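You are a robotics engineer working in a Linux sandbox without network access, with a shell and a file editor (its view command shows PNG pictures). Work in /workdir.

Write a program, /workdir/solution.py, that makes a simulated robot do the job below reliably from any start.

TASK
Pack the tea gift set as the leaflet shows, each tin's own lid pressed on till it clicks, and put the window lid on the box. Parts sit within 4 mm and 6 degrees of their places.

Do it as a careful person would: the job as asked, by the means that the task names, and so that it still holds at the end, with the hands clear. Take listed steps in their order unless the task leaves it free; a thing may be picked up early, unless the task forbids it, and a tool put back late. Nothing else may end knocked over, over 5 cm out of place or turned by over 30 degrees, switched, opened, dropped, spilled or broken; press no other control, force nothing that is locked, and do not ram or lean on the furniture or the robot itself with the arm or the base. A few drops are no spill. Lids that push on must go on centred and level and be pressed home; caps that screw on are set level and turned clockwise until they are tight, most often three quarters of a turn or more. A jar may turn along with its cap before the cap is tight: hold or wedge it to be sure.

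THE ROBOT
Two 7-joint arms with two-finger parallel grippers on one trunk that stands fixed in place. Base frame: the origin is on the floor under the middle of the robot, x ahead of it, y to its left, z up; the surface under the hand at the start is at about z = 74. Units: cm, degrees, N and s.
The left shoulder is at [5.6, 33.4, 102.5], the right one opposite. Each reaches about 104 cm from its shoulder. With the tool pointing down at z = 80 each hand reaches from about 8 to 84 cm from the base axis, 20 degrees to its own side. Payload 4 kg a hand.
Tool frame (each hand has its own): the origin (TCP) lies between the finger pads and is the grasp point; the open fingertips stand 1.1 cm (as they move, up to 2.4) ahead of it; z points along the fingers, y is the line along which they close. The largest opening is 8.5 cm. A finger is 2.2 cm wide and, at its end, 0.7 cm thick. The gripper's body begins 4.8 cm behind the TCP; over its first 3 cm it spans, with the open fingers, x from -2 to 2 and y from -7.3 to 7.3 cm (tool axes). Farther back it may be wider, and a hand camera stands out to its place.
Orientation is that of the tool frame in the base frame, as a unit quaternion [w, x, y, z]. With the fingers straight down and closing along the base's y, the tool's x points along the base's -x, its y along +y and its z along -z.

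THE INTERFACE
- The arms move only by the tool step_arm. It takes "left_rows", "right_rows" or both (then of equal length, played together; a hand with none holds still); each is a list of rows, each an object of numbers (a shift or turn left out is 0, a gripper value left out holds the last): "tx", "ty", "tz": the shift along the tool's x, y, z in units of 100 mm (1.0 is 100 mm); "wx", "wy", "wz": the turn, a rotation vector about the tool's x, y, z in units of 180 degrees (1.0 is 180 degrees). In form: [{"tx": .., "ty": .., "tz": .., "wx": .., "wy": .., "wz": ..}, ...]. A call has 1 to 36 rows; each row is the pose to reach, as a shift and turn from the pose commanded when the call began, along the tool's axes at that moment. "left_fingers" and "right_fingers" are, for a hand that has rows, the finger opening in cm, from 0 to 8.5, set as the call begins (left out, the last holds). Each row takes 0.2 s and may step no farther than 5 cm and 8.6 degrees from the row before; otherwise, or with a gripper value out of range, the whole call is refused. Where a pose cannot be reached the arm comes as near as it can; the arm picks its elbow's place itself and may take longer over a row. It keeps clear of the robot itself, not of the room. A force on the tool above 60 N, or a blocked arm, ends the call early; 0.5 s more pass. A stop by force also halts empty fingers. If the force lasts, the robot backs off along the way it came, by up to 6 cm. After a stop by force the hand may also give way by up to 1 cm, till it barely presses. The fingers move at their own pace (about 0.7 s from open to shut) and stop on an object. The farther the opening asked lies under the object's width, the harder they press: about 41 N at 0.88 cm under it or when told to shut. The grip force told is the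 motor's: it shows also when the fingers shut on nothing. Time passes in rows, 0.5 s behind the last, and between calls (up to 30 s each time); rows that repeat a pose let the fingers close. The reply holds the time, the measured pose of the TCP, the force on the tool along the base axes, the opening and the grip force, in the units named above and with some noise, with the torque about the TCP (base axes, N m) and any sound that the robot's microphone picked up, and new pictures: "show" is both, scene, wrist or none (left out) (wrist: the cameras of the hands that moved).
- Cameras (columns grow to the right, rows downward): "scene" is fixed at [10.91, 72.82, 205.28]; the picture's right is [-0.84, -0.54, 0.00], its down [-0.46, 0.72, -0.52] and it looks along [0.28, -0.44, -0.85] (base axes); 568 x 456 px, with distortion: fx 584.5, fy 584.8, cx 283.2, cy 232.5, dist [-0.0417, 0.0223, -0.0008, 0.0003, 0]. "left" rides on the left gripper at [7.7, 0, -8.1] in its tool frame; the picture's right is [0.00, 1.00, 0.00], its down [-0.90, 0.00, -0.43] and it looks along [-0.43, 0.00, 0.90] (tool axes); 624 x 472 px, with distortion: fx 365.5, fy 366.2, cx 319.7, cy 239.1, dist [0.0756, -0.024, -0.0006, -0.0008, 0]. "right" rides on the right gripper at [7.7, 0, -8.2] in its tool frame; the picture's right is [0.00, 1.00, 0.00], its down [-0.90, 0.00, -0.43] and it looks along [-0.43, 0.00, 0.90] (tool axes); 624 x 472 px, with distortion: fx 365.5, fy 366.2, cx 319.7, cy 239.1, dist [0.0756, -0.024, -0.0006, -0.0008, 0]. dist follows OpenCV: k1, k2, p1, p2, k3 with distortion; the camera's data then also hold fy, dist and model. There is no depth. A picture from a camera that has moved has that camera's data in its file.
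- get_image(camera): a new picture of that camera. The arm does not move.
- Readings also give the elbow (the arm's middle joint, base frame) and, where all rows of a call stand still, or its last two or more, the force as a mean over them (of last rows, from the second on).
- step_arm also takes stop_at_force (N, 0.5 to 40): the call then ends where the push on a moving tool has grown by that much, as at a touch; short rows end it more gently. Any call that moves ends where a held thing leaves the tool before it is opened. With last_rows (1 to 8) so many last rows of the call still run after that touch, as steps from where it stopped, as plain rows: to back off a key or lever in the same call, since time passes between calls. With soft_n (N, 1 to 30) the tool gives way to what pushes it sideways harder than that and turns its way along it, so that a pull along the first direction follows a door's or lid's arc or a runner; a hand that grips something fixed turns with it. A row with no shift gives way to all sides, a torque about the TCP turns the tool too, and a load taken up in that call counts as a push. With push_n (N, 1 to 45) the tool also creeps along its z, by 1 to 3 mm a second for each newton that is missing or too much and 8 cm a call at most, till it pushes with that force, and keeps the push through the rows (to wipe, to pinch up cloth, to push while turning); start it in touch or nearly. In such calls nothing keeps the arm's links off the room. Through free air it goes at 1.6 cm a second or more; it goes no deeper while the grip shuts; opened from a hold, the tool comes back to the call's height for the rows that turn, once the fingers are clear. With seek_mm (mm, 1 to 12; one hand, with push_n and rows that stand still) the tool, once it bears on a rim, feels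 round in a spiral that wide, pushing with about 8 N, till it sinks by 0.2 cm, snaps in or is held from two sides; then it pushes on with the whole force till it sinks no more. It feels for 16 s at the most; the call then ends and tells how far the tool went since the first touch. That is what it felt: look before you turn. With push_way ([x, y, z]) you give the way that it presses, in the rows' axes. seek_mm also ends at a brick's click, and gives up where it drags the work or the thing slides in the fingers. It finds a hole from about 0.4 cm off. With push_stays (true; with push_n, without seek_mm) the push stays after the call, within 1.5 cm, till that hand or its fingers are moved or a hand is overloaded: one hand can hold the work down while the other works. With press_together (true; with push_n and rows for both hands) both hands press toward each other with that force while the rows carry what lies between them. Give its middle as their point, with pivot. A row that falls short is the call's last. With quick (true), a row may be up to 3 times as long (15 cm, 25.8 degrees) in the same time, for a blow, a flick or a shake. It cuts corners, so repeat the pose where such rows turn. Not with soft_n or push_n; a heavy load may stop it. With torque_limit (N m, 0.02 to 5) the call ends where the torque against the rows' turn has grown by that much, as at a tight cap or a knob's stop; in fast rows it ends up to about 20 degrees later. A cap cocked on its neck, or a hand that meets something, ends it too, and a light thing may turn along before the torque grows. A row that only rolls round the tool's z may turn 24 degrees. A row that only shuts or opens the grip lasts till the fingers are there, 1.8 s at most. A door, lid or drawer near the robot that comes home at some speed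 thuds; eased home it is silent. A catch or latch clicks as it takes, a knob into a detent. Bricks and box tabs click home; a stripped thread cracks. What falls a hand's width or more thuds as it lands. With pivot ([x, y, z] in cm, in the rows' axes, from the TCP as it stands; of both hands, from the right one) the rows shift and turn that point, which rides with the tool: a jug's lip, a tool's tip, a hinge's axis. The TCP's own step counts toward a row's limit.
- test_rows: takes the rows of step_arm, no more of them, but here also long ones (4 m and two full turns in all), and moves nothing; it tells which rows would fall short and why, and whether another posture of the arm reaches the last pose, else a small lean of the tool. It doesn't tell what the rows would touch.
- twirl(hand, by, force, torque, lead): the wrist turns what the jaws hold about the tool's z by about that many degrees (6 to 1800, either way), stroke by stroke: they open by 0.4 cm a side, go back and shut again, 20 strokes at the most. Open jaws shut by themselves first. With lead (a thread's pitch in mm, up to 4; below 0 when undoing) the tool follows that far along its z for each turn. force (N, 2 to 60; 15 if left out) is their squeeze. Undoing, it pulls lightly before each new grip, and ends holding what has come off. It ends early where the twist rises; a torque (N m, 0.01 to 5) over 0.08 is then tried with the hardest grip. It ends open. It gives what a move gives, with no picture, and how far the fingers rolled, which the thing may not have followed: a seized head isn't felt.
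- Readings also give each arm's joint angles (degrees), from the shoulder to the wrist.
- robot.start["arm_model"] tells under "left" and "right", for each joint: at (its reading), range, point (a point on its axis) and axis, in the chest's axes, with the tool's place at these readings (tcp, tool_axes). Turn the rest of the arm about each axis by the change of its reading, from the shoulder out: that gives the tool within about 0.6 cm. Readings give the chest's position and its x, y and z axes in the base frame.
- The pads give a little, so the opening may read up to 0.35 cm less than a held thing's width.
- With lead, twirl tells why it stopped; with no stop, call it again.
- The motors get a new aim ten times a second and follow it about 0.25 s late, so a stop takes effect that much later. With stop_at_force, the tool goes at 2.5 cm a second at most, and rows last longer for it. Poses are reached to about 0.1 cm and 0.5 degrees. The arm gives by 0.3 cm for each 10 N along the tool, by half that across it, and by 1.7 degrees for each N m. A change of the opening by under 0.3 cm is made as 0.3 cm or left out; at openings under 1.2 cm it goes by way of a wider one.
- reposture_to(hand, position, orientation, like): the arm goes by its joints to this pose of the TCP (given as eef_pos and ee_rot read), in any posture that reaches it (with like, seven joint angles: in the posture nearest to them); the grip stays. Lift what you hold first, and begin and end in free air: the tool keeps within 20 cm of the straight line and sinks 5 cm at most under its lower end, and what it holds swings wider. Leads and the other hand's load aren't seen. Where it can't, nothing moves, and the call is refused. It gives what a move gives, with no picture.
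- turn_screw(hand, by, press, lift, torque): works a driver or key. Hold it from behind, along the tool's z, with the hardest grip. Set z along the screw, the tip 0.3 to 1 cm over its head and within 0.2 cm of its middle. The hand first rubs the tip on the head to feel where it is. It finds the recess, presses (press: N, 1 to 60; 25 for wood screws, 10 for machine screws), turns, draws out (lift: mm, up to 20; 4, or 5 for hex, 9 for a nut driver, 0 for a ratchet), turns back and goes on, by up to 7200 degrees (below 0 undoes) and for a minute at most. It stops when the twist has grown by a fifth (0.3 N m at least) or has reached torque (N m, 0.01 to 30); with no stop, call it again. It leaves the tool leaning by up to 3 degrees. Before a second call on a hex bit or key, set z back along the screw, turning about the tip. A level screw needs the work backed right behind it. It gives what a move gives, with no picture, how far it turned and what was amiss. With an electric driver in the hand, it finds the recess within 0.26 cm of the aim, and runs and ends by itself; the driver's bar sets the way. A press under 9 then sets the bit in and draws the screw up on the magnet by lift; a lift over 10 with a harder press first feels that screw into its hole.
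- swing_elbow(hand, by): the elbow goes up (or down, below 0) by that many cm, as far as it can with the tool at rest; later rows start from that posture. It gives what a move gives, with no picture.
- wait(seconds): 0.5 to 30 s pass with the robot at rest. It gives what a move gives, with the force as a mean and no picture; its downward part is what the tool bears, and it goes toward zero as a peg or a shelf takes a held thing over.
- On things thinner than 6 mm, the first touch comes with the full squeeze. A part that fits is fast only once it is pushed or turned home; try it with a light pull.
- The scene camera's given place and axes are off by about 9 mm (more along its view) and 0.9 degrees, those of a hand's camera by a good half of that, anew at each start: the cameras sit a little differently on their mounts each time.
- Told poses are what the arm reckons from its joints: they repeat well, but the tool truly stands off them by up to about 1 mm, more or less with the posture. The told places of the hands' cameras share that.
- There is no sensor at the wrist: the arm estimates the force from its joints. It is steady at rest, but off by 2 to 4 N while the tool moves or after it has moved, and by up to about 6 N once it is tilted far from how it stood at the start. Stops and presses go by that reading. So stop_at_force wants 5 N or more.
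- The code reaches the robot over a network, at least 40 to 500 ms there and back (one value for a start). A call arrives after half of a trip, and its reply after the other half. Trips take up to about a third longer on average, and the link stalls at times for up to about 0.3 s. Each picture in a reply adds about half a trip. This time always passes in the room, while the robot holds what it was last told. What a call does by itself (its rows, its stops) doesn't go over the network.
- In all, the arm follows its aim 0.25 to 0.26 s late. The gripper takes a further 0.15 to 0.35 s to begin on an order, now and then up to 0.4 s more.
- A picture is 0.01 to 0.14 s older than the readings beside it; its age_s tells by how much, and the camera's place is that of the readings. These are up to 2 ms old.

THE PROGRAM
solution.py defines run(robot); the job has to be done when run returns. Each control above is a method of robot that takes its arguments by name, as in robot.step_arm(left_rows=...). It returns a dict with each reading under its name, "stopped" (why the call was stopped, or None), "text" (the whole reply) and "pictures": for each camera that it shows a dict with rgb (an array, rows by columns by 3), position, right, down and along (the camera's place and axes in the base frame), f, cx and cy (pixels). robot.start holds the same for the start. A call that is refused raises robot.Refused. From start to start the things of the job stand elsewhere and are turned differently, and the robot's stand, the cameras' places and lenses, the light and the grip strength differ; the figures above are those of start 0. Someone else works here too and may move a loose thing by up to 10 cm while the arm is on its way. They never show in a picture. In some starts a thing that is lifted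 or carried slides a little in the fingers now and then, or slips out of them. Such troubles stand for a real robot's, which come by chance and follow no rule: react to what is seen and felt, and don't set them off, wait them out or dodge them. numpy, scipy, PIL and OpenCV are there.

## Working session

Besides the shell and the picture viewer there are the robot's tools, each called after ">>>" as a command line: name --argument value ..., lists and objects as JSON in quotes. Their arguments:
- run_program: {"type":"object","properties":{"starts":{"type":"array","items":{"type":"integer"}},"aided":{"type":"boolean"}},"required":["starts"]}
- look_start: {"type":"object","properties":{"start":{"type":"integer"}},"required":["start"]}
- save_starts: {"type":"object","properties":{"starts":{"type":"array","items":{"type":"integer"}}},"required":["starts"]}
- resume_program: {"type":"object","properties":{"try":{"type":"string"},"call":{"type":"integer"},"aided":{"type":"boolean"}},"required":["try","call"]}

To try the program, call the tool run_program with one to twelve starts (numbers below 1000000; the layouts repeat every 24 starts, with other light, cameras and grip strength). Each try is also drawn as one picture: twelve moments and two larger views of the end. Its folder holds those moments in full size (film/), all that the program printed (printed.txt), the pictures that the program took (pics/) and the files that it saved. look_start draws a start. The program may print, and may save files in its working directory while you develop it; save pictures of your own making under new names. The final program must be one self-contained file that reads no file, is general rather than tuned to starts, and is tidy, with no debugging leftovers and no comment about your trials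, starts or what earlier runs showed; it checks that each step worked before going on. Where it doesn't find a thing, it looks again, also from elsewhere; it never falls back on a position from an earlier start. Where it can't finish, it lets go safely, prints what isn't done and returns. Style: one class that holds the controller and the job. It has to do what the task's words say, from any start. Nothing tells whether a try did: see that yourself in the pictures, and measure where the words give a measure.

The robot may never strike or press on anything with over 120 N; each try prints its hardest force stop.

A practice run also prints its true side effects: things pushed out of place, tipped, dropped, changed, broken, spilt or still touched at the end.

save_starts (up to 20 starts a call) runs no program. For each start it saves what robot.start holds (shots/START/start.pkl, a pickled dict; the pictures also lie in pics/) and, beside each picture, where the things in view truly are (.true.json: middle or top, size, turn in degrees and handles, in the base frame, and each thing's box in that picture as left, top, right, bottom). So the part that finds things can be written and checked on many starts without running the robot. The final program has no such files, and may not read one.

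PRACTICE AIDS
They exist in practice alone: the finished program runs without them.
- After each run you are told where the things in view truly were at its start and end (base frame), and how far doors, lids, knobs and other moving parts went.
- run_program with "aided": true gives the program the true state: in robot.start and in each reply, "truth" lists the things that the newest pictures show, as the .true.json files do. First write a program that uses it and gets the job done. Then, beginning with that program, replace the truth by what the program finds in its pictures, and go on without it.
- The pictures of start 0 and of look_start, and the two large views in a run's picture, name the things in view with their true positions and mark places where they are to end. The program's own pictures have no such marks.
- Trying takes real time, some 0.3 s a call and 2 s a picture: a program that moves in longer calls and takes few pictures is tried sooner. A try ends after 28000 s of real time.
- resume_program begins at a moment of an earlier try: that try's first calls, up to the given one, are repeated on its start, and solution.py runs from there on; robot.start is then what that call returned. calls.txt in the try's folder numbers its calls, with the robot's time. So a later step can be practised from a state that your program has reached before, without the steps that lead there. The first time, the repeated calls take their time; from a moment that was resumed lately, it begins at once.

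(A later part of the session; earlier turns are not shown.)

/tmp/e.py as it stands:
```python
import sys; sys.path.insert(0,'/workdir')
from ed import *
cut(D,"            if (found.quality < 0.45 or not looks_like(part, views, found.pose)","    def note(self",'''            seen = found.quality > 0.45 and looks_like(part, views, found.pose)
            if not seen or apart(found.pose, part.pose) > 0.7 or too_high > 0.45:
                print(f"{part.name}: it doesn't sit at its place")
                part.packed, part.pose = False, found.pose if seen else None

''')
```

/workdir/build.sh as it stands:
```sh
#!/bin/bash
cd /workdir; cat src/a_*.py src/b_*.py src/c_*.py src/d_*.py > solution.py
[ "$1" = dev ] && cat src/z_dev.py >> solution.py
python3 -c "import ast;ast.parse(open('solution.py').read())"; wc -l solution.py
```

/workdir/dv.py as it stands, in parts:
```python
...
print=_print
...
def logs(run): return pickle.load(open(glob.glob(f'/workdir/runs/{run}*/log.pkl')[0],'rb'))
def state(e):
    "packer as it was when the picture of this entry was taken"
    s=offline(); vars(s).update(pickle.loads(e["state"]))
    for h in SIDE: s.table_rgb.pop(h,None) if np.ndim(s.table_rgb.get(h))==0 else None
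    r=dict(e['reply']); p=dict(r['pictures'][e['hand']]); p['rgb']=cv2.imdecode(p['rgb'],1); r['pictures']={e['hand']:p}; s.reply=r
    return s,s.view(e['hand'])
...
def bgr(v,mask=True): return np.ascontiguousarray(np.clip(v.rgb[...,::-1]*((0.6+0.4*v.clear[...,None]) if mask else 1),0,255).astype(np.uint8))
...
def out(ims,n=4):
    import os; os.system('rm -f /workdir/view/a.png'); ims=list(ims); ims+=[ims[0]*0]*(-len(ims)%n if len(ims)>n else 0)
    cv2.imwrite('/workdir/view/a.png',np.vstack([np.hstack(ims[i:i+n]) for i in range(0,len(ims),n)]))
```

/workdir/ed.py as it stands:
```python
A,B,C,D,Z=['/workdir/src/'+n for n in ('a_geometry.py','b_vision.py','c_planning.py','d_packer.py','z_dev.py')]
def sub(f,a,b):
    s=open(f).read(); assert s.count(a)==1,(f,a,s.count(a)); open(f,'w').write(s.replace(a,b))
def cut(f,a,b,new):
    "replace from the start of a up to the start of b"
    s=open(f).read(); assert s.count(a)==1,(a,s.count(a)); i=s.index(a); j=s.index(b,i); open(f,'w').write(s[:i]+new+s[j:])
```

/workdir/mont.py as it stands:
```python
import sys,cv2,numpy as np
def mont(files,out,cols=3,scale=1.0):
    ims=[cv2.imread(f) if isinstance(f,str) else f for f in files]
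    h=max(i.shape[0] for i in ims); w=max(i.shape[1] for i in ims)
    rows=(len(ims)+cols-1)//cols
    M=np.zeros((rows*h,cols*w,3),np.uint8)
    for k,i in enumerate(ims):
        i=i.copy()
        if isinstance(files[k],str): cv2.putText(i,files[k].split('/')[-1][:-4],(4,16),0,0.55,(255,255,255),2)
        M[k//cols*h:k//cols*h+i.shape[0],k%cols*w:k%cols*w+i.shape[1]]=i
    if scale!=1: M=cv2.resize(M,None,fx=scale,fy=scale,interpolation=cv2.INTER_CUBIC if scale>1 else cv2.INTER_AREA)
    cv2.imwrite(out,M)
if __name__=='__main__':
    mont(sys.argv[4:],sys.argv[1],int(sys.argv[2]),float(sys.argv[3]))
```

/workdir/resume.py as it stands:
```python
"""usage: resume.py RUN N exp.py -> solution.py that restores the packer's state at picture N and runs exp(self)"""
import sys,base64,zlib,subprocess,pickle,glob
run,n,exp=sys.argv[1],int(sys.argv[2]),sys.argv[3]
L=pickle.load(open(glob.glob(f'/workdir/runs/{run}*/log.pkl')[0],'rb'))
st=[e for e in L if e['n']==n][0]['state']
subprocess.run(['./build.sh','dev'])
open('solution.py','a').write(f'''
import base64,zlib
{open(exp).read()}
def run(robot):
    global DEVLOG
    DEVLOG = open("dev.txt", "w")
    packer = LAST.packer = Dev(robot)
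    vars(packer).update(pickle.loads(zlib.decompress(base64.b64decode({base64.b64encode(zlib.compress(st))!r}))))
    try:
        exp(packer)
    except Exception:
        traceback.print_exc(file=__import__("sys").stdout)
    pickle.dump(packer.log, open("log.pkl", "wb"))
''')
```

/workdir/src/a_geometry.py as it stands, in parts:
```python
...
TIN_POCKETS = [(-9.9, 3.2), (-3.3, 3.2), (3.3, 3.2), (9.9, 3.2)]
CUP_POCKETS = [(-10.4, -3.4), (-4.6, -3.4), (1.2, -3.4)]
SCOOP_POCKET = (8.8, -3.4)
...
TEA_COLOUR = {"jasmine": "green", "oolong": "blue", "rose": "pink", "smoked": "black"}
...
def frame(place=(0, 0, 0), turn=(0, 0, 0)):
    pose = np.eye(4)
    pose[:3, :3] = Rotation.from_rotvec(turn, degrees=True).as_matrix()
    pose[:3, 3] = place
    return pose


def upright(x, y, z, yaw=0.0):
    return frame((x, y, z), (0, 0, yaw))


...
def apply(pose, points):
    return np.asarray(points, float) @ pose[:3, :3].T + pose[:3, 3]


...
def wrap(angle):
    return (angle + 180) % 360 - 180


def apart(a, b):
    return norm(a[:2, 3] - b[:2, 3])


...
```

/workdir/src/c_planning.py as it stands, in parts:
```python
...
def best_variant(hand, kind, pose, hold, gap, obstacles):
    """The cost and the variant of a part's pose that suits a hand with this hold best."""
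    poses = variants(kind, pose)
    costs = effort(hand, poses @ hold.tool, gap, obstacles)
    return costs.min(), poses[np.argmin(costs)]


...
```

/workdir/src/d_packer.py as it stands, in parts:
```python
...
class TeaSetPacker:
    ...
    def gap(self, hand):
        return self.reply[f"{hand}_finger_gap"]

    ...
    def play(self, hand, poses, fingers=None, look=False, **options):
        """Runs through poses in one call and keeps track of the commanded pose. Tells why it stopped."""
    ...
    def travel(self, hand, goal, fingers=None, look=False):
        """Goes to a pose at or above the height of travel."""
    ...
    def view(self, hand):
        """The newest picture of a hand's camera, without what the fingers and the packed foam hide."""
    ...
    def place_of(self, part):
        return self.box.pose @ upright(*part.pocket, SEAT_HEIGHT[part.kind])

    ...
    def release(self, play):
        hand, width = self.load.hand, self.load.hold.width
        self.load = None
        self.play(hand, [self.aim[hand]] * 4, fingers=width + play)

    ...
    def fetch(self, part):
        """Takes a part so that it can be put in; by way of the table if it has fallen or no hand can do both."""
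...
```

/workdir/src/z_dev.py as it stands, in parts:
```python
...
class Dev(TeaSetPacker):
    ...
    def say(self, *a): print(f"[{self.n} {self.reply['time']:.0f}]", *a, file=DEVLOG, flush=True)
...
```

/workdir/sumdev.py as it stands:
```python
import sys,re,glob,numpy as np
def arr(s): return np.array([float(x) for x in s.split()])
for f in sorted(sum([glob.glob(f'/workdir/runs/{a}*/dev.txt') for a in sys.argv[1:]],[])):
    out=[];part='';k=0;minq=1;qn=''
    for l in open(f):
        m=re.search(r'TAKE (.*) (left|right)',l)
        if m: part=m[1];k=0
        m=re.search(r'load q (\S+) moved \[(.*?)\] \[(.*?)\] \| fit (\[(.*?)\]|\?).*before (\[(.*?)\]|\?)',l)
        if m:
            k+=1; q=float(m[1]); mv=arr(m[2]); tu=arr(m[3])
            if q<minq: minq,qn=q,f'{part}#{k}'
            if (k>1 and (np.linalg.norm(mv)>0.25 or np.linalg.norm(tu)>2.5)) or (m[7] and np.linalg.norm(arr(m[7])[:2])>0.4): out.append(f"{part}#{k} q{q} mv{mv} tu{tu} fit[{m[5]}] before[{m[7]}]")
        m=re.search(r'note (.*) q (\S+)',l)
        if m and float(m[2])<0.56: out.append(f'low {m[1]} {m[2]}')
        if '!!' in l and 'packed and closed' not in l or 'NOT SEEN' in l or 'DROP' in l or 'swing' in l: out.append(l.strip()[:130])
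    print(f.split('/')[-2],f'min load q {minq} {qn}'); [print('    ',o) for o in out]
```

>>> run_program --starts '[153,159,160,161,162,163,164,165,166,167,168,169]' --aided true

```text
start 153: the program ran to its end; ended at 632 s after 222 calls; force stops 0; side effects: none; picture: runs/041_start153/film.png
truly, at the start (base frame, cm): tea set box middle [64.3, -1.0, 76.0], turned -90.0 degrees; foam insert middle [80.8, 36.8, 75.2], turned 163.0 degrees; jasmine tea tin middle [57.5, -35.2, 76.6], turned -179.0 degrees; oolong tea tin middle [47.9, 3.5, 76.6], turned -130.0 degrees; rose tea tin middle [70.9, -22.1, 76.6], turned 146.0 degrees; smoked tea tin middle [49.4, 22.1, 76.6], turned -179.0 degrees; tasting cup middle [61.6, 20.1, 75.9], turned 156.0 degrees; tasting cup middle [78.3, -9.1, 75.9], turned 27.0 degrees; tasting cup middle [80.2, 1.9, 75.9], turned -169.0 degrees; bamboo scoop middle [48.2, -23.7, 74.9], turned -72.0 degrees; window lid middle [66.4, -51.6, 77.2], turned -3.0 degrees; jasmine tin lid middle [71.0, 19.7, 74.6], turned -58.0 degrees; oolong tin lid middle [44.2, -10.8, 74.6], turned -170.0 degrees; rose tin lid middle [59.2, 38.6, 74.6], turned 136.0 degrees; smoked tin lid middle [60.5, -26.0, 74.6], turned 34.0 degrees
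truly, at the end (base frame, cm): tea set box middle [64.5, -1.1, 76.0], turned -89.0 degrees; foam insert middle [64.6, -1.2, 75.6], turned -89.0 degrees; jasmine tea tin middle [67.6, 8.8, 77.0], turned -171.0 degrees; oolong tea tin middle [67.7, 2.2, 77.0], turned -104.0 degrees; rose tea tin middle [67.9, -4.4, 77.0], turned 153.0 degrees; smoked tea tin middle [67.9, -10.9, 77.0], turned -172.0 degrees; tasting cup middle [61.1, 9.2, 76.3], turned 146.0 degrees; tasting cup middle [61.2, 3.5, 76.3], turned 28.0 degrees; tasting cup middle [61.2, -2.4, 76.3], turned -96.0 degrees; bamboo scoop middle [61.4, -10.1, 76.9], turned -90.0 degrees; window lid middle [64.6, -1.2, 79.6], turned 91.0 degrees; jasmine tin lid middle [67.6, 8.8, 79.3], turned -59.0 degrees; oolong tin lid middle [67.7, 2.2, 79.3], turned -141.0 degrees; rose tin lid middle [67.9, -4.4, 79.3], turned 101.0 degrees; smoked tin lid middle [67.9, -10.9, 79.3], turned 47.0 degrees
The set is packed and closed.

start 159: the program ran to its end; ended at 608 s after 209 calls; force stops 0; side effects: none; picture: runs/041_start159/film.png
truly, at the start (base frame, cm): tea set box middle [47.8, -6.7, 76.0], turned 13.0 degrees; foam insert middle [51.4, 44.8, 75.2], turned 2.0 degrees; jasmine tea tin middle [73.5, -39.6, 76.6], turned 125.0 degrees; oolong tea tin middle [64.8, 10.2, 76.6], turned 17.0 degrees; rose tea tin middle [72.5, -10.7, 76.6], turned 88.0 degrees; smoked tea tin middle [36.0, 9.9, 76.6], turned -32.0 degrees; tasting cup middle [87.9, 37.3, 75.9], turned 42.0 degrees; tasting cup middle [62.6, -24.9, 75.9], turned 19.0 degrees; tasting cup middle [60.3, 18.3, 75.9], turned 149.0 degrees; bamboo scoop middle [39.2, -26.1, 74.9], turned -77.0 degrees; window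 lid middle [51.1, -50.5, 77.2], turned 14.0 degrees; oolong tin lid middle [53.8, -33.3, 74.6], turned 24.0 degrees; rose tin lid middle [69.4, 33.7, 74.6], turned -7.0 degrees; smoked tin lid middle [70.7, -28.7, 74.6], turned -65.0 degrees; leaflet middle [89.7, -3.0, 87.3], turned -90.0 degrees
truly, at the end (base frame, cm): tea set box middle [48.0, -6.6, 76.0], turned 14.0 degrees; foam insert middle [47.9, -6.7, 75.6], turned -166.0 degrees; jasmine tea tin middle [58.4, -7.4, 77.0], turned -108.0 degrees; oolong tea tin middle [52.0, -9.1, 77.0], turned -54.0 degrees; rose tea tin middle [45.6, -10.5, 77.0], turned 114.0 degrees; smoked tea tin middle [39.1, -12.1, 77.0], turned -48.0 degrees; tasting cup middle [57.4, -0.8, 76.3], turned 98.0 degrees; tasting cup middle [51.6, -2.3, 76.3], turned 145.0 degrees; bamboo scoop middle [38.5, -5.5, 76.9], turned -166.0 degrees; window lid middle [48.0, -6.6, 79.6], turned 14.0 degrees; jasmine tin lid middle [58.4, -7.4, 79.3], turned 133.0 degrees; oolong tin lid middle [52.0, -9.1, 79.3], turned 50.0 degrees; rose tin lid middle [45.6, -10.5, 79.3], turned -35.0 degrees; smoked tin lid middle [39.1, -12.1, 79.3], turned -40.0 degrees
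The set is packed and closed.

start 160: the program ran to its end; ended at 711 s after 226 calls; force stops 0; side effects: none; picture: runs/041_start160/film.png
truly, at the start (base frame, cm): tea set box middle [49.8, 0.5, 76.0], turned -81.0 degrees; foam insert middle [70.8, 44.8, 75.2], turned 17.0 degrees; jasmine tea tin middle [67.0, -3.2, 76.6], turned -103.0 degrees; oolong tea tin middle [76.3, 20.8, 76.6], turned -161.0 degrees; rose tea tin middle [84.8, -28.1, 76.6], turned -144.0 degrees; smoked tea tin middle [66.4, 10.6, 76.6], turned -120.0 degrees; tasting cup middle [62.3, 27.1, 75.9], turned -22.0 degrees; tasting cup middle [64.3, -12.1, 75.9], turned -64.0 degrees; tasting cup middle [81.8, 28.1, 75.9], turned 89.0 degrees; bamboo scoop middle [53.2, -29.3, 74.9], turned -93.0 degrees; window lid middle [81.3, -45.0, 77.2], turned -15.0 degrees; jasmine tin lid middle [66.8, 20.0, 74.6], turned 179.0 degrees; oolong tin lid middle [43.8, -26.1, 74.6], turned 59.0 degrees; rose tin lid middle [75.9, 6.2, 74.6], turned 133.0 degrees; smoked tin lid middle [63.4, -26.2, 74.6], turned -62.0 degrees
truly, at the end (base frame, cm): tea set box middle [49.9, 0.2, 76.0], turned -79.0 degrees; foam insert middle [49.9, 0.2, 75.6], turned -79.0 degrees; jasmine tea tin middle [51.2, 10.6, 77.0], turned -1.0 degrees; oolong tea tin middle [52.4, 4.1, 77.0], turned -84.0 degrees; rose tea tin middle [53.7, -2.5, 77.0], turned -97.0 degrees; smoked tea tin middle [54.9, -8.8, 77.0], turned -24.0 degrees; tasting cup middle [46.8, -1.5, 76.3], turned -23.0 degrees; tasting cup middle [45.7, 4.2, 76.3], turned -60.0 degrees; tasting cup middle [44.6, 9.9, 76.3], turned -8.0 degrees; bamboo scoop middle [48.2, -9.2, 76.9], turned -79.0 degrees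; window lid middle [49.9, 0.3, 79.6], turned 101.0 degrees; jasmine tin lid middle [51.2, 10.6, 79.3], turned 166.0 degrees; oolong tin lid middle [52.4, 4.1, 79.3], turned 82.0 degrees; rose tin lid middle [53.7, -2.5, 79.3], turned 119.0 degrees; smoked tin lid middle [54.9, -8.8, 79.3], turned -46.0 degrees
The set is packed and closed.

start 161: the program ran to its end; ended at 594 s after 216 calls; force stops 0; side effects: none; picture: runs/041_start161/film.png
truly, at the start (base frame, cm): tea set box middle [56.2, -5.2, 76.0], turned -92.0 degrees; foam insert middle [73.7, 42.5, 75.2], turned 171.0 degrees; jasmine tea tin middle [78.1, -38.0, 76.6], turned -72.0 degrees; oolong tea tin middle [69.8, -2.5, 76.6], turned -85.0 degrees; rose tea tin middle [56.7, -32.3, 76.6], turned -9.0 degrees; smoked tea tin middle [72.3, 14.3, 76.6], turned -130.0 degrees; tasting cup middle [78.4, 26.7, 75.9], turned 81.0 degrees; tasting cup middle [34.0, -14.8, 75.9], turned 179.0 degrees; tasting cup middle [70.6, 5.3, 75.9], turned 63.0 degrees; bamboo scoop middle [71.5, -24.5, 74.9], turned -158.0 degrees; window lid middle [56.4, -48.6, 77.2], turned 20.0 degrees; jasmine tin lid middle [45.8, 27.5, 74.6], turned 99.0 degrees; oolong tin lid middle [69.2, -13.9, 74.6], turned -9.0 degrees; rose tin lid middle [59.2, 16.0, 74.6], turned 87.0 degrees; smoked tin lid middle [41.7, -6.0, 74.6], turned -132.0 degrees
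truly, at the end (base frame, cm): tea set box middle [56.4, -5.1, 76.0], turned -92.0 degrees; foam insert middle [56.3, -5.0, 75.6], turned -92.0 degrees; jasmine tea tin middle [59.8, 4.9, 77.0], turned -55.0 degrees; oolong tea tin middle [59.6, -1.7, 77.0], turned -105.0 degrees; smoked tea tin middle [59.3, -14.9, 77.0], turned -126.0 degrees; tasting cup middle [53.3, 5.7, 76.3], turned 50.0 degrees; tasting cup middle [53.1, -0.3, 76.3], turned 160.0 degrees; tasting cup middle [53.0, -6.0, 76.3], turned 68.0 degrees; window lid middle [56.4, -5.1, 79.6], turned 88.0 degrees; oolong tin lid middle [59.6, -1.7, 79.3], turned 13.0 degrees; rose tin lid middle [59.4, -8.3, 79.3], turned 67.0 degrees; smoked tin lid middle [59.3, -14.9, 79.3], turned -152.0 degrees
The set is packed and closed.

start 162: the program ran to its end; ended at 711 s after 228 calls; force stops 0; side effects: none; picture: runs/041_start162/film.png
truly, at the start (base frame, cm): tea set box middle [59.1, 7.4, 76.0], turned -90.0 degrees; foam insert middle [63.2, 51.6, 75.2], turned -4.0 degrees; jasmine tea tin middle [73.3, -0.5, 76.6], turned -137.0 degrees; oolong tea tin middle [66.2, 26.4, 76.6], turned 174.0 degrees; rose tea tin middle [72.4, -10.4, 76.6], turned -162.0 degrees; smoked tea tin middle [48.1, 33.0, 76.6], turned -5.0 degrees; tasting cup middle [38.9, 14.7, 75.9], turned 94.0 degrees; tasting cup middle [32.0, -16.0, 75.9], turned 77.0 degrees; tasting cup middle [75.0, 12.2, 75.9], turned -98.0 degrees; bamboo scoop middle [45.6, -0.6, 74.9], turned 83.0 degrees; window lid middle [64.3, -32.7, 77.2], turned -11.0 degrees; jasmine tin lid middle [77.6, 34.5, 74.6], turned -61.0 degrees; oolong tin lid middle [53.2, -16.2, 74.6], turned -46.0 degrees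; rose tin lid middle [58.1, 31.4, 74.6], turned -60.0 degrees; smoked tin lid middle [64.1, -12.0, 74.6], turned -6.0 degrees
truly, at the end (base frame, cm): tea set box middle [59.2, 7.5, 76.0], turned -89.0 degrees; foam insert middle [59.3, 7.4, 75.6], turned -89.0 degrees; jasmine tea tin middle [62.3, 17.4, 77.0], turned -142.0 degrees; oolong tea tin middle [62.4, 10.7, 77.0], turned -172.0 degrees; smoked tea tin middle [62.6, -2.4, 77.0], turned 2.0 degrees; tasting cup middle [55.8, 12.0, 76.3], turned 112.0 degrees; tasting cup middle [56.0, 6.2, 76.3], turned 127.0 degrees; tasting cup middle [55.7, 17.7, 76.3], turned -18.0 degrees; bamboo scoop middle [56.0, -1.6, 76.9], turned 91.0 degrees; window lid middle [59.2, 7.5, 79.6], turned 91.0 degrees; jasmine tin lid middle [62.3, 17.4, 79.3], turned -78.0 degrees; oolong tin lid middle [62.4, 10.7, 79.3], turned -20.0 degrees; rose tin lid middle [62.4, 4.2, 79.3], turned -83.0 degrees; smoked tin lid middle [62.6, -2.4, 79.3], turned -24.0 degrees
smoked tin: it isn't where it was
The set is packed and closed.

start 163: the program ran to its end; ended at 739 s after 241 calls; force stops 0; side effects: none; picture: runs/041_start163/film.png
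truly, at the start (base frame, cm): tea set box middle [58.5, 7.0, 76.0], turned -90.0 degrees; foam insert middle [66.5, 47.2, 75.2], turned 79.0 degrees; jasmine tea tin middle [71.9, -16.9, 76.6], turned 72.0 degrees; oolong tea tin middle [45.4, 16.7, 76.6], turned -102.0 degrees; rose tea tin middle [44.3, -18.6, 76.6], turned -169.0 degrees; smoked tea tin middle [71.7, 6.7, 76.6], turned 95.0 degrees; tasting cup middle [63.1, 26.6, 75.9], turned -163.0 degrees; tasting cup middle [66.5, -25.7, 75.9], turned -98.0 degrees; tasting cup middle [43.1, 42.0, 75.9], turned 100.0 degrees; bamboo scoop middle [40.6, -26.5, 74.9], turned -147.0 degrees; window lid middle [68.3, -41.2, 77.2], turned 10.0 degrees; jasmine tin lid middle [40.5, 28.0, 74.6], turned 139.0 degrees; oolong tin lid middle [63.3, -15.6, 74.6], turned 123.0 degrees; rose tin lid middle [39.7, 5.7, 74.6], turned 60.0 degrees; smoked tin lid middle [55.6, -15.1, 74.6], turned -95.0 degrees; leaflet middle [88.7, 6.8, 87.3], turned -88.0 degrees
truly, at the end (base frame, cm): tea set box middle [58.7, 7.1, 76.0], turned -89.0 degrees; foam insert middle [58.7, 7.1, 75.6], turned -89.0 degrees; jasmine tea tin middle [61.7, 17.2, 77.0], turned 79.0 degrees; oolong tea tin middle [61.9, 10.5, 77.0], turned -90.0 degrees; rose tea tin middle [62.0, 3.9, 77.0], turned -174.0 degrees; tasting cup middle [55.2, 17.5, 76.3], turned 179.0 degrees; tasting cup middle [55.4, 5.9, 76.3], turned -92.0 degrees; tasting cup middle [55.3, 11.8, 76.3], turned 75.0 degrees; bamboo scoop middle [55.6, -1.9, 76.9], turned -89.0 degrees; window lid middle [58.6, 7.1, 79.6], turned 91.0 degrees; jasmine tin lid middle [61.7, 17.2, 79.3], turned 128.0 degrees; oolong tin lid middle [61.9, 10.5, 79.3], turned 147.0 degrees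; rose tin lid middle [62.0, 3.9, 79.3], turned 68.0 degrees; smoked tin lid middle [62.1, -2.7, 79.3], turned -89.0 degrees
rose lid: the fingers didn't get it well
The set is packed and closed.

start 164: the program ran to its end; ended at 687 s after 238 calls; force stops 0; side effects: none; picture: runs/041_start164/film.png
truly, at the start (base frame, cm): tea set box middle [52.2, 5.1, 76.0], turned -167.0 degrees; foam insert middle [70.0, 43.7, 75.2], turned -4.0 degrees; jasmine tea tin middle [52.2, -28.0, 76.6], turned 127.0 degrees; oolong tea tin middle [72.9, -7.0, 76.6], turned -12.0 degrees; rose tea tin middle [70.2, -20.4, 76.6], turned 57.0 degrees; smoked tea tin middle [74.8, 27.3, 76.6], turned 124.0 degrees; tasting cup middle [60.5, 29.6, 75.9], turned 161.0 degrees; tasting cup middle [59.8, -19.8, 75.9], turned 19.0 degrees; tasting cup middle [73.0, 16.9, 75.9], turned 44.0 degrees; bamboo scoop middle [46.4, -10.2, 74.9], turned -3.0 degrees; window lid middle [79.4, -50.4, 77.2], turned 22.0 degrees; jasmine tin lid middle [51.6, 27.3, 74.6], turned 85.0 degrees; oolong tin lid middle [76.7, 4.7, 74.6], turned 89.0 degrees; rose tin lid middle [88.0, 28.2, 74.6], turned -92.0 degrees; smoked tin lid middle [59.9, -11.7, 74.6], turned 146.0 degrees
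truly, at the end (base frame, cm): tea set box middle [52.4, 5.1, 76.0], turned -167.0 degrees; foam insert middle [52.4, 5.0, 75.6], turned -167.0 degrees; jasmine tea tin middle [62.8, 4.3, 77.0], turned 158.0 degrees; oolong tea tin middle [56.3, 2.7, 77.0], turned 13.0 degrees; rose tea tin middle [49.9, 1.3, 77.0], turned 89.0 degrees; smoked tea tin middle [43.6, -0.2, 77.0], turned 29.0 degrees; tasting cup middle [50.5, 8.1, 76.3], turned 144.0 degrees; tasting cup middle [56.1, 9.5, 76.3], turned 51.0 degrees; tasting cup middle [61.7, 10.7, 76.3], turned 132.0 degrees; bamboo scoop middle [43.0, 6.3, 76.9], turned 13.0 degrees; window lid middle [52.4, 5.1, 79.6], turned 13.0 degrees; jasmine tin lid middle [62.8, 4.3, 79.3], turned 62.0 degrees; oolong tin lid middle [56.3, 2.7, 79.3], turned 79.0 degrees; rose tin lid middle [49.9, 1.3, 79.3], turned -139.0 degrees; smoked tin lid middle [43.6, -0.2, 79.3], turned 171.0 degrees
cup 1: the fingers didn't get it well
The set is packed and closed.

start 165: the program ran to its end; ended at 689 s after 236 calls; force stops 0; side effects: none; picture: runs/041_start165/film.png
truly, at the start (base frame, cm): tea set box middle [54.2, 2.5, 76.0], turned -169.0 degrees; foam insert middle [82.3, 54.9, 75.2], turned -15.0 degrees; jasmine tea tin middle [76.4, -1.0, 76.6], turned 105.0 degrees; oolong tea tin middle [76.7, 29.7, 76.6], turned 54.0 degrees; rose tea tin middle [66.3, -12.6, 76.6], turned 9.0 degrees; smoked tea tin middle [54.5, 39.2, 76.6], turned 133.0 degrees; tasting cup middle [45.0, 19.5, 75.9], turned 74.0 degrees; tasting cup middle [79.0, 7.9, 75.9], turned -68.0 degrees; tasting cup middle [57.4, 26.6, 75.9], turned 107.0 degrees; bamboo scoop middle [49.5, -26.8, 74.9],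 turned -169.0 degrees; window lid middle [79.6, -37.5, 77.2], turned 2.0 degrees; jasmine tin lid middle [57.6, 18.7, 74.6], turned 136.0 degrees; oolong tin lid middle [58.5, -17.4, 74.6], turned 113.0 degrees; rose tin lid middle [75.2, 18.9, 74.6], turned 128.0 degrees; smoked tin lid middle [75.9, -19.1, 74.6], turned -115.0 degrees
truly, at the end (base frame, cm): tea set box middle [54.4, 2.5, 76.0], turned -169.0 degrees; foam insert middle [54.4, 2.4, 75.6], turned -169.0 degrees; rose tea tin middle [51.9, -1.4, 77.0], turned 32.0 degrees; smoked tea tin middle [45.3, -2.6, 77.0], turned 28.0 degrees; tasting cup middle [64.0, 7.6, 76.3], turned 85.0 degrees; tasting cup middle [58.4, 6.6, 76.3], turned -99.0 degrees; tasting cup middle [52.6, 5.6, 76.3], turned 94.0 degrees; bamboo scoop middle [45.0, 4.1, 76.9], turned -169.0 degrees; window lid middle [54.4, 2.4, 79.6], turned 11.0 degrees; oolong tin lid middle [58.3, 0.0, 79.3], turned 124.0 degrees; rose tin lid middle [51.9, -1.4, 79.3], turned 103.0 degrees; smoked tin lid middle [45.3, -2.6, 79.3], turned -86.0 degrees
foam insert: the fingers didn't get it well
The set is packed and closed.

start 166: the program ran to its end; ended at 619 s after 214 calls; force stops 0; side effects: none; picture: runs/041_start166/film.png
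truly, at the start (base frame, cm): tea set box middle [40.8, -3.0, 76.0], turned -137.0 degrees; foam insert middle [64.5, 43.8, 75.2], turned 9.0 degrees; jasmine tea tin middle [65.9, -0.1, 76.6], turned 76.0 degrees; oolong tea tin middle [44.9, 27.0, 76.6], turned -90.0 degrees; rose tea tin middle [89.2, -22.5, 76.6], turned -87.0 degrees; smoked tea tin middle [71.7, 20.3, 76.6], turned 45.0 degrees; tasting cup middle [61.4, 8.2, 75.9], turned 100.0 degrees; tasting cup middle [62.3, -14.4, 75.9], turned 10.0 degrees; tasting cup middle [62.0, 16.0, 75.9], turned -21.0 degrees; bamboo scoop middle [44.7, -30.2, 74.9], turned 148.0 degrees; window lid middle [65.3, -45.4, 77.2], turned 10.0 degrees; jasmine tin lid middle [62.8, 25.5, 74.6], turned 136.0 degrees; oolong tin lid middle [72.0, -11.0, 74.6], turned 40.0 degrees; rose tin lid middle [71.5, 9.6, 74.6], turned -61.0 degrees; smoked tin lid middle [68.8, -24.9, 74.6], turned 138.0 degrees; leaflet middle [88.6, 4.7, 87.3], turned -87.0 degrees
truly, at the end (base frame, cm): tea set box middle [40.9, -3.0, 76.0], turned -136.0 degrees; foam insert middle [40.8, -3.0, 75.6], turned -136.0 degrees; jasmine tea tin middle [50.0, 1.6, 77.0], turned 113.0 degrees; oolong tea tin middle [45.4, -3.0, 77.0], turned -142.0 degrees; rose tea tin middle [40.7, -7.6, 77.0], turned -139.0 degrees; smoked tea tin middle [35.8, -12.2, 77.0], turned -7.0 degrees; tasting cup middle [37.5, -1.4, 76.3], turned 65.0 degrees; tasting cup middle [45.8, 6.7, 76.3], turned 54.0 degrees; tasting cup middle [41.6, 2.7, 76.3], turned -61.0 degrees; bamboo scoop middle [32.0, -6.7, 76.9], turned -135.0 degrees; window lid middle [40.9, -2.9, 79.6], turned 44.0 degrees; jasmine tin lid middle [50.0, 1.6, 79.3], turned 109.0 degrees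; oolong tin lid middle [45.4, -3.0, 79.3], turned 73.0 degrees; rose tin lid middle [40.7, -7.6, 79.3], turned -97.0 degrees; smoked tin lid middle [35.8, -12.2, 79.3], turned 159.0 degrees
The set is packed and closed.

start 167: the program ran to its end; ended at 604 s after 217 calls; force stops 0; side effects: none; picture: runs/041_start167/film.png
truly, at the start (base frame, cm): tea set box middle [58.1, -2.3, 76.0], turned -92.0 degrees; foam insert middle [69.2, 45.0, 75.2], turned 13.0 degrees; jasmine tea tin middle [53.1, -45.6, 76.6], turned -124.0 degrees; oolong tea tin middle [62.2, 21.2, 76.6], turned 137.0 degrees; rose tea tin middle [50.5, -26.7, 76.6], turned 94.0 degrees; smoked tea tin middle [72.2, -8.7, 76.6], turned 62.0 degrees; tasting cup middle [42.5, 18.0, 75.9], turned 122.0 degrees; tasting cup middle [67.4, -21.9, 75.9], turned -161.0 degrees; tasting cup middle [43.1, -3.2, 75.9], turned 172.0 degrees; bamboo scoop middle [45.4, -39.8, 74.9], turned 90.0 degrees; window lid middle [79.8, -48.6, 77.2], turned 5.0 degrees; jasmine tin lid middle [71.9, -0.3, 74.6], turned -24.0 degrees; oolong tin lid middle [58.9, -27.3, 74.6], turned -171.0 degrees; rose tin lid middle [52.3, 27.7, 74.6], turned -34.0 degrees; smoked tin lid middle [82.3, -34.2, 74.6], turned 174.0 degrees
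truly, at the end (base frame, cm): tea set box middle [58.2, -2.3, 76.0], turned -92.0 degrees; foam insert middle [58.3, -2.4, 75.6], turned -92.0 degrees; jasmine tea tin middle [61.8, 7.5, 77.0], turned -90.0 degrees; oolong tea tin middle [61.7, 0.8, 77.0], turned 135.0 degrees; rose tea tin middle [61.5, -5.8, 77.0], turned 98.0 degrees; tasting cup middle [55.3, 8.3, 76.3], turned -144.0 degrees; tasting cup middle [55.1, 2.3, 76.3], turned 146.0 degrees; bamboo scoop middle [54.6, -11.2, 76.9], turned 88.0 degrees; window lid middle [58.3, -2.3, 79.6], turned 88.0 degrees; jasmine tin lid middle [61.8, 7.5, 79.3], turned -33.0 degrees; oolong tin lid middle [61.7, 0.8, 79.3], turned -148.0 degrees; rose tin lid middle [61.5, -5.8, 79.3], turned -60.0 degrees
The set is packed and closed.

start 168: the program ran to its end; ended at 772 s after 236 calls; force stops 0; side effects: none; picture: runs/041_start168/film.png
truly, at the start (base frame, cm): tea set box middle [50.5, 7.4, 76.0], turned 0.0 degrees; foam insert middle [76.1, 48.8, 75.2], turned -170.0 degrees; jasmine tea tin middle [89.7, -26.2, 76.6], turned 131.0 degrees; oolong tea tin middle [79.5, 24.9, 76.6], turned -120.0 degrees; rose tea tin middle [61.4, -24.8, 76.6], turned 91.0 degrees; smoked tea tin middle [75.7, 34.1, 76.6], turned 36.0 degrees; tasting cup middle [60.5, 33.8, 75.9], turned -26.0 degrees; tasting cup middle [77.2, 3.0, 75.9], turned -138.0 degrees; tasting cup middle [59.1, 22.5, 75.9], turned -84.0 degrees; bamboo scoop middle [43.8, -23.4, 74.9], turned 140.0 degrees; window lid middle [62.9, -45.0, 77.2], turned -19.0 degrees; jasmine tin lid middle [41.6, 22.1, 74.6], turned -66.0 degrees; oolong tin lid middle [56.3, -9.2, 74.6], turned 114.0 degrees; rose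 tin lid middle [71.8, 13.3, 74.6], turned -77.0 degrees; smoked tin lid middle [67.2, -13.5, 74.6], turned 7.0 degrees
truly, at the end (base frame, cm): tea set box middle [50.6, 7.4, 76.0], turned 0.0 degrees; foam insert middle [50.7, 7.3, 75.6], turned -180.0 degrees; jasmine tea tin middle [60.7, 4.2, 77.0], turned 166.0 degrees; oolong tea tin middle [54.1, 4.0, 77.0], turned -157.0 degrees; rose tea tin middle [47.5, 4.1, 77.0], turned 115.0 degrees; smoked tea tin middle [40.9, 4.0, 77.0], turned -6.0 degrees; tasting cup middle [55.3, 10.7, 76.3], turned -54.0 degrees; tasting cup middle [49.6, 10.6, 76.3], turned 120.0 degrees; tasting cup middle [61.2, 10.8, 76.3], turned -89.0 degrees; bamboo scoop middle [41.8, 10.6, 76.9], turned -180.0 degrees; window lid middle [50.7, 7.4, 79.6], turned 0.0 degrees; jasmine tin lid middle [60.7, 4.2, 79.3], turned -78.0 degrees; oolong tin lid middle [54.1, 4.0, 79.3], turned 127.0 degrees; rose tin lid middle [47.5, 4.1, 79.3], turned -95.0 degrees; smoked tin lid middle [40.9, 4.0, 79.3], turned 37.0 degrees
jasmine tin: it slipped out of the fingers
The set is packed and closed.

start 169: the program ran to its end; ended at 527 s after 207 calls; force stops 0; side effects: none; picture: runs/041_start169/film.png
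truly, at the start (base frame, cm): tea set box middle [57.7, 3.4, 76.0], turned -91.0 degrees; foam insert middle [66.9, 50.6, 75.2], turned -157.0 degrees; jasmine tea tin middle [73.2, -12.1, 76.6], turned 122.0 degrees; oolong tea tin middle [40.7, 1.6, 76.6], turned -130.0 degrees; rose tea tin middle [81.7, -21.2, 76.6], turned 154.0 degrees; smoked tea tin middle [61.5, 31.7, 76.6], turned -97.0 degrees; tasting cup middle [46.3, 35.2, 75.9], turned -123.0 degrees; tasting cup middle [63.3, -20.6, 75.9], turned -120.0 degrees; tasting cup middle [43.3, 15.4, 75.9], turned -45.0 degrees; bamboo scoop middle [45.4, -10.4, 74.9], turned -63.0 degrees; window lid middle [64.0, -40.9, 77.2], turned 165.0 degrees; jasmine tin lid middle [70.2, 32.9, 74.6], turned -35.0 degrees; oolong tin lid middle [54.1, -21.1, 74.6], turned -111.0 degrees; rose tin lid middle [85.8, 34.6, 74.6], turned 102.0 degrees; smoked tin lid middle [72.8, 4.1, 74.6], turned -123.0 degrees
truly, at the end (base frame, cm): tea set box middle [57.7, 3.5, 76.0], turned -91.0 degrees; foam insert middle [57.7, 3.5, 75.6], turned -90.0 degrees; jasmine tea tin middle [60.9, 13.4, 77.0], turned 115.0 degrees; oolong tea tin middle [61.0, 6.9, 77.0], turned -101.0 degrees; rose tea tin middle [60.9, 0.2, 77.0], turned 165.0 degrees; tasting cup middle [54.3, 13.9, 76.3], turned -155.0 degrees; tasting cup middle [54.3, 8.1, 76.3], turned -35.0 degrees; window lid middle [57.7, 3.5, 79.6], turned -91.0 degrees; jasmine tin lid middle [60.9, 13.4, 79.3], turned -53.0 degrees; oolong tin lid middle [61.0, 6.9, 79.3], turned -87.0 degrees; rose tin lid middle [60.9, 0.2, 79.3], turned 71.0 degrees
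The set is packed and closed.
```

```bash
cd /workdir; python3 sumdev.py 041 | cut -c1-170; grep -h 'dip in' runs/041*/dev.txt | awk '{print $5}' | tr '\n' ';'
```

```text
041_start153 min load q 0.55 smoked tin#3
041_start159 min load q 0.69 smoked tin#3
     low smoked lid 0.54
041_start160 min load q 0.68 smoked tin#3
     foam insert#3 q1.0 mv[ 0.1  -0.06 -0.05] tu[-1.9 -1.8 -0.4] fit[-0.06  0.05 -0.01] before[-0.05  0.1   0.04]
     smoked tin#3 q0.68 mv[ 0.03  0.07 -0.33] tu[0. 0. 0.] fit[-0.01 -0.05 -0.08] before[ 0.06 -0.07  0.37]
     low smoked lid 0.51
     scoop#3 q0.83 mv[0.27 0.01 0.09] tu[ 0.  -0.7  0. ] fit[-0.01  0.13  0.11] before[ 0.07 -0.25 -0.13]
041_start161 min load q 0.6 rose tin#1
     low smoked lid 0.51
041_start162 min load q 0.63 smoked tin#3
     low smoked tin 0.08
     !! smoked tin: it isn't where it was
     low smoked lid 0.51
041_start163 min load q 0.5 smoked tin#3
     [125 399]   load NOT SEEN q 0.08 gap 4.08 [ 5.18 -6.02  0.05] tilt 0.1/0
     !! rose lid: the fingers didn't get it well
041_start164 min load q 0.53 smoked tin#3
     rose lid#2 q0.76 mv[-0.06 -0.02 -0.06] tu[-0.   4.4 -0. ] fit[-0.15  0.14 -0.34] before[-0.11  0.1  -0.03]
     rose lid#3 q0.89 mv[-0.02 -0.01  0.25] tu[ 0.  -3.4 -0. ] fit[-0.11  0.08 -0.12] before[-0.07  0.04 -0.13]
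     [155 430]   load NOT SEEN q 0.08 gap 3.52 [-6.09  0.86  0.  ] tilt 0.2/0
     !! cup 1: the fingers didn't get it well
041_start165 min load q 0.66 rose tin#1
     [30 122]   load NOT SEEN q 0.15 gap 2.79 [-2.9  -5.39 -0.1 ] dyaw 0.2 tilt 0.0/1
     !! foam insert: the fingers didn't get it well
041_start166 min load q 0.66 smoked tin#3
     low smoked lid 0.53
     window lid#2 q0.98 mv[ 0.    0.09 -0.59] tu[ 0.1  0.1 -0.1] fit[-0.11 -0.04  0.04] before[-0.06 -0.11  0.62]
041_start167 min load q 0.62 jasmine tin#3
     low smoked lid 0.49
     scoop#3 q0.91 mv[0.21 0.04 0.13] tu[ 0.  -1.2  0. ] fit[-0.06  0.21  0.08] before[-0.03 -0.04 -0.13]
041_start168 min load q 0.61 rose tin#1
     [48 187]   DROP [('jasmine tea tin', [80.3, -26.4, 76.6], 0)]
     !! jasmine tin: it slipped out of the fingers
     low smoked lid 0.47
041_start169 min load q 0.57 smoked tin#3
True;True;False;False;True;True;True;True;True;True;True;True;True;True;
```

```bash
cd /workdir; ls runs/041_start160; cat > t28.py <<'E'
"true misses of the packed parts from their places (frame of box / of foam), from the last truth in the logs"
from dv import *
import collections
R=collections.defaultdict(list)
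for f in sorted(sum([glob.glob(f'/workdir/runs/{a}*/log.pkl') for a in sys.argv[1:]],[])):
    L=pickle.load(open(f,'rb')); name=f.split('start')[1].split('/')[0]
    es=[e for e in L if pickle.loads(e['state'])['scoop'].packed]
    T=es[0]['reply']['truth']+[t for t in L[-1]['reply']['truth'] if t['name']=='window lid']
    by=collections.defaultdict(list)
    for t in T: by[t['name']].append(t)
    box,foam=by['tea set box'][0],by['foam insert'][0]
    # yaw from the long baseline of the parts is finer than the rounded one
    P={'foam insert':[(0,0)],'window lid':[(0,0)],'bamboo scoop':[SCOOP_POCKET],'tasting cup':CUP_POCKETS}
    for tea,at in zip(TEA_COLOUR,TIN_POCKETS): P[tea+' tea tin']=P[tea+' tin lid']=[at]
    yaw=box['yaw']+(180 if abs(wrap(box['yaw']-foam['yaw']))>90 else 0)
    B=upright(*box['centre'][:2],0,yaw)
    for n,places in P.items():
        for t in by[n][-1:] if n=='window lid' else by[n]:
            p=apply(inv(B),t['centre'])[:2]; d=min((p-a for a in places),key=norm)
            R[n.split()[-1] if 'window' not in n else 'cover'].append((round(norm(d),2),d.round(2).tolist(),name,t['tilt'],t['centre'][2],(t['yaw']-yaw+90)%180-90 if n in('foam insert','window lid','bamboo scoop') else 0))
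for k,v in R.items():
    v.sort(reverse=True); print(k,len(v),'mean',np.mean([x[1] for x in v],0).round(2),'tilt',max(x[3] for x in v),'z',min(x[4] for x in v),max(x[4] for x in v),'yaw',max(abs(x[5]) for x in v),[x[:3] for x in v[:4]])
E
python3 t28.py 036 039 041 | sed 's/np.float64//g'
```

```text
calls.txt
dev.txt
film
film.png
log.pkl
pics
printed.txt
solution.py
insert 32 mean [0.04 0.05] tilt 0 z 75.6 75.6 yaw 1.0 [((0.14), [0.13, -0.06], '156'), ((0.14), [0.12, 0.07], '159'), ((0.14), [0.1, 0.1], '167'), ((0.14), [0.1, 0.1], '162')]
cover 32 mean [-0.01  0.01] tilt 0 z 79.6 79.6 yaw 1.0 [((0.14), [0.13, -0.06], '156'), ((0.14), [0.1, 0.1], '153'), ((0.14), [-0.1, 0.1], '143'), ((0.1), [0.1, -0.0], '154')]
scoop 32 mean [0.12 0.05] tilt 0 z 76.9 76.9 yaw 1.0 [((0.36), [0.3, 0.2], '139'), ((0.32), [0.16, -0.28], '147'), ((0.3), [0.22, 0.21], '143'), ((0.29), [0.25, -0.15], '156')]
cup 96 mean [-0.02  0.05] tilt 0 z 76.3 76.3 yaw 0 [((0.29), [-0.29, -0.08], '161'), ((0.28), [-0.2, 0.2], '168'), ((0.27), [-0.2, 0.19], '140'), ((0.25), [0.14, -0.21], '166')]
tin 128 mean [-0.01  0.05] tilt 0 z 77.0 77.0 yaw 0 [((0.29), [0.21, -0.19], '156'), ((0.28), [-0.2, 0.2], '168'), ((0.28), [-0.2, 0.2], '168'), ((0.26), [0.03, 0.26], '154')]
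lid 128 mean [-0.01  0.05] tilt 0 z 79.3 79.3 yaw 0 [((0.29), [0.21, -0.19], '156'), ((0.28), [-0.2, 0.2], '168'), ((0.28), [-0.2, 0.2], '168'), ((0.26), [0.03, 0.26], '154')]
```

```bash
cd /workdir && cat sab.py; grep -n 'TAKE jasmine lid' -B2 runs/041_start1{61,62,66,67}/dev.txt | cut -c1-120
```

```text
# ---- practice only: lets parts go on the way, to see how they land and whether they are recovered
class Sab(Dev):
    def vantage(self, goal, view, tool):
        v = super().vantage(goal, view, tool)
        part, hand = self.load.part, self.load.hand
        if not hasattr(self, "rng"):
            self.rng = np.random.default_rng(int(self.robot.start["pictures"]["scene"]["rgb"].sum())); self.done = set()
        if part.name not in self.done and self.rng.random() < CHANCE.get(part.kind, 0):
            self.rise(hand)
            share = self.rng.uniform(*SHARE)
            self.glide(hand, between(hand, self.aim[hand], v, [share])[0][0])
            part.pose = self.tool(hand) @ inv(self.load.hold.tool)
            self.load = None
            self.play(hand, [self.aim[hand]] * 6, fingers=self.gap(hand) + 2.5)
            T = self.robot.get_image(camera="scene").get("truth", []) + self.robot.get_image(camera=hand).get("truth", [])
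            name = NAMES.get(part.kind) or (f"{part.tea} tea tin" if part.kind == "tin" else f"{part.tea} tin lid")
            ts = sorted([t for t in T if t["name"] == name], key=lambda t: norm(part.pose[:2, 3] - t["centre"][:2]))[:1]
            self.say("SAB", part.name, f"share {share:.2f}", part.pose[:3, 3], "->", [(t["centre"], t["tilt"]) for t in ts], "in box frame", apply(inv(self.box.pose), part.pose[:3, 3])[:2])
            self.done.add(part.name)
            raise RuntimeError("it was let go")
        self.done.add(part.name)
        return v
Dev = Sab
runs/041_start161/dev.txt-46-[80 248]   load q 0.71 moved [0.   0.01 0.02] [-0. -0.  0.] | fit [-0.07  0.09  0.  ] tilt 
runs/041_start161/dev.txt-47-[81 251]     right at [ 58.48 -15.65  79.75] e [0.03 0.04 0.36] F [0.1, -0.9, -1.0]  
runs/041_start161/dev.txt:48:[81 251] TAKE jasmine lid left tilt 0 lean [0. 0. 0.] from [46.   27.54 74.  ] cost 5.5
--
runs/041_start162/dev.txt-48-[100 362]   load q 0.63 moved [0.02 0.03 0.02] [ 0. -0. -0.] | fit [ 0.04  0.09 -0.05] tilt
runs/041_start162/dev.txt-49-[101 365]     left at [62.26 -2.23 79.64] e [ 0.03 -0.05  0.32] F [2.4, 1.9, 2.2]  
runs/041_start162/dev.txt:50:[101 365] TAKE jasmine lid left tilt 14 lean [0. 0. 0.] from [77.61 34.64 74.  ] cost 6.4
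--
runs/041_start166/dev.txt-43-[87 298]     left at [ 35.72 -12.06  79.69] e [-0.03 -0.08  0.38] F [1.6, -0.7, 1.4] ): tou
runs/041_start166/dev.txt-44-[87 298]   load q 0.66 moved [ 0.   -0.05 -0.  ] [0. 0. 0.] | fit [-0.01  0.17 -0.09] tilt 
runs/041_start166/dev.txt:45:[88 301] TAKE jasmine lid left tilt 0 lean [0. 0. 0.] from [62.57 25.51 74.  ] cost 5.7
--
runs/041_start167/dev.txt-45-[82 259]   load q 0.72 moved [0.02 0.   0.01] [-0. -0. -0.] | fit [ 0.03 -0.02  0.01] tilt 
runs/041_start167/dev.txt-46-[83 262]     right at [ 60.65 -13.15  79.75] e [0.05 0.01 0.33] F [0.3, 0.2, -0.5]  
runs/041_start167/dev.txt:47:[83 262] TAKE jasmine lid left tilt 14 lean [0. 0. 0.] from [71.91 -0.27 74.  ] cost 6.6
```

```bash
cd /workdir && cat > e5.py <<'E'
def exp(self):
    part = self.load.part; self.release(0.5); part.packed = True; part.pose = self.place_of(part)
    rng = np.random.default_rng(SEED)
    for k, lid in enumerate(self.lids.values()):
        self.fetch(lid); hand, hold = self.load.hand, self.load.hold
        if k % 2 == 0:
            cups = sorted(self.cups, key=lambda c: apart(c.pose, lid.pose)); a = rng.uniform(0, 360)
            spot = apply(cups[0].pose @ upright(0, 0, 0, a), (rng.uniform(2.3, 4), 0, 0))
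        elif k == 1: spot = apply(self.box.pose, (rng.uniform(-10, 10), rng.choice((-1, 1)) * rng.uniform(7, 9), 0))
        else: spot = apply(self.box.pose, (rng.uniform(-12, 12), rng.uniform(-5, 2), 0))
        goal = best_variant(hand, "lid", frame((*spot[:2], 81.4)), hold, 6, [self.leaflet])[1] @ hold.tool
        self.travel(hand, goal); self.load = None
        self.play(hand, [self.aim[hand]] * 8, fingers=7.5, look=True); self.view(hand)
        self.say("SAB", lid.name, spot[:2], [(t["centre"], t["tilt"]) for t in self.reply["truth"] if t["name"] == f"{lid.tea} tin lid"], apply(inv(self.box.pose), spot)[:2])
        lid.pose = None
    if GO_ON:
        self.survey = lambda: None
        self.run()
E
(echo "SEED=1; GO_ON=False"; cat e5.py) > /tmp/e.py; python3 resume.py 041_start161 80 /tmp/e.py
```

```text
1507 solution.py
```

>>> resume_program --try "041_start161" --call 80 --aided true

```text
start 161: the program ran to its end; ended at 347 s after 34 calls; force stops 0; side effects: none; picture: runs/042_start161/film.png
truly, at the start (base frame, cm): tea set box middle [56.2, -5.2, 76.0], turned -92.0 degrees; foam insert middle [73.7, 42.5, 75.2], turned 171.0 degrees; jasmine tea tin middle [78.1, -38.0, 76.6], turned -72.0 degrees; oolong tea tin middle [69.8, -2.5, 76.6], turned -85.0 degrees; rose tea tin middle [56.7, -32.3, 76.6], turned -9.0 degrees; smoked tea tin middle [72.3, 14.3, 76.6], turned -130.0 degrees; tasting cup middle [78.4, 26.7, 75.9], turned 81.0 degrees; tasting cup middle [34.0, -14.8, 75.9], turned 179.0 degrees; tasting cup middle [70.6, 5.3, 75.9], turned 63.0 degrees; bamboo scoop middle [71.5, -24.5, 74.9], turned -158.0 degrees; window lid middle [56.4, -48.6, 77.2], turned 20.0 degrees; jasmine tin lid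 middle [45.8, 27.5, 74.6], turned 99.0 degrees; oolong tin lid middle [69.2, -13.9, 74.6], turned -9.0 degrees; rose tin lid middle [59.2, 16.0, 74.6], turned 87.0 degrees; smoked tin lid middle [41.7, -6.0, 74.6], turned -132.0 degrees
truly, at the end (base frame, cm):
```

```bash
cd /workdir && grep SAB runs/042*/dev.txt; (echo "SEED=2; GO_ON=False"; cat e5.py) > /tmp/e.py; python3 resume.py 041_start161 80 /tmp/e.py
```

```text
[90 276] SAB jasmine lid [74.74 26.45] [([68.8, 26.4, 74.6], 180)] [-31.88  17.71]
[98 299] SAB oolong lid [63.94  2.  ] [] [-7.12  7.62]
[106 323] SAB rose lid [67.4   6.99] [] [-12.21  10.94]
[114 347] SAB smoked lid [55.02 -2.68] [] [-2.18 -1.15]
1507 solution.py
```

>>> resume_program --try "041_start161" --call 80 --aided true

```text
start 161: the program ran to its end; ended at 348 s after 34 calls; force stops 0; side effects: none; picture: runs/043_start161/film.png
truly, at the start (base frame, cm): tea set box middle [56.2, -5.2, 76.0], turned -92.0 degrees; foam insert middle [73.7, 42.5, 75.2], turned 171.0 degrees; jasmine tea tin middle [78.1, -38.0, 76.6], turned -72.0 degrees; oolong tea tin middle [69.8, -2.5, 76.6], turned -85.0 degrees; rose tea tin middle [56.7, -32.3, 76.6], turned -9.0 degrees; smoked tea tin middle [72.3, 14.3, 76.6], turned -130.0 degrees; tasting cup middle [78.4, 26.7, 75.9], turned 81.0 degrees; tasting cup middle [34.0, -14.8, 75.9], turned 179.0 degrees; tasting cup middle [70.6, 5.3, 75.9], turned 63.0 degrees; bamboo scoop middle [71.5, -24.5, 74.9], turned -158.0 degrees; window lid middle [56.4, -48.6, 77.2], turned 20.0 degrees; jasmine tin lid middle [45.8, 27.5, 74.6], turned 99.0 degrees; oolong tin lid middle [69.2, -13.9, 74.6], turned -9.0 degrees; rose tin lid middle [59.2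, 16.0, 74.6], turned 87.0 degrees; smoked tin lid middle [41.7, -6.0, 74.6], turned -132.0 degrees
truly, at the end (base frame, cm):
```

```bash
cd /workdir && grep SAB runs/043*/dev.txt
```

```text
[90 276] SAB jasmine lid [78.45 29.54] [([77.8, 34.7, 74.6], 180)] [-35.07  21.31]
[98 300] SAB oolong lid [ 47.73 -10.93] [] [ 6.28 -8.2 ]
[106 324] SAB rose lid [70.34  2.68] [] [-7.98 14.  ]
[114 348] SAB smoked lid [53.35  5.87] [] [-10.68  -3.08]
```

```bash
cd /workdir && cat > t29.py <<'E'
from dv import *
ims=[]
for run in sys.argv[1:]:
    L=logs(run)
    for e in L:
        s,v=state(e)
        if not s.load and 7.3<s.gap(e['hand'])<7.7: ims.append(cv2.resize(bgr(v,False),(390,295))); print(e['n'],[(t['name'],t['centre'],t['tilt']) for t in e['reply']['truth'] if 'tin lid' in t['name'] or t['tilt']>3])
out(ims,4)
E
python3 t29.py 042 043
```

```text
90 [('jasmine tin lid', [68.8, 26.4, 74.6], 180), ('oolong tin lid', [69.2, -13.9, 74.6], 0), ('rose tin lid', [59.2, 16.0, 74.6], 0), ('smoked tin lid', [41.7, -6.0, 74.6], 0)]
98 []
106 []
114 []
90 [('jasmine tin lid', [77.8, 34.7, 74.6], 180), ('oolong tin lid', [69.2, -13.9, 74.6], 0)]
98 []
106 []
114 []
```

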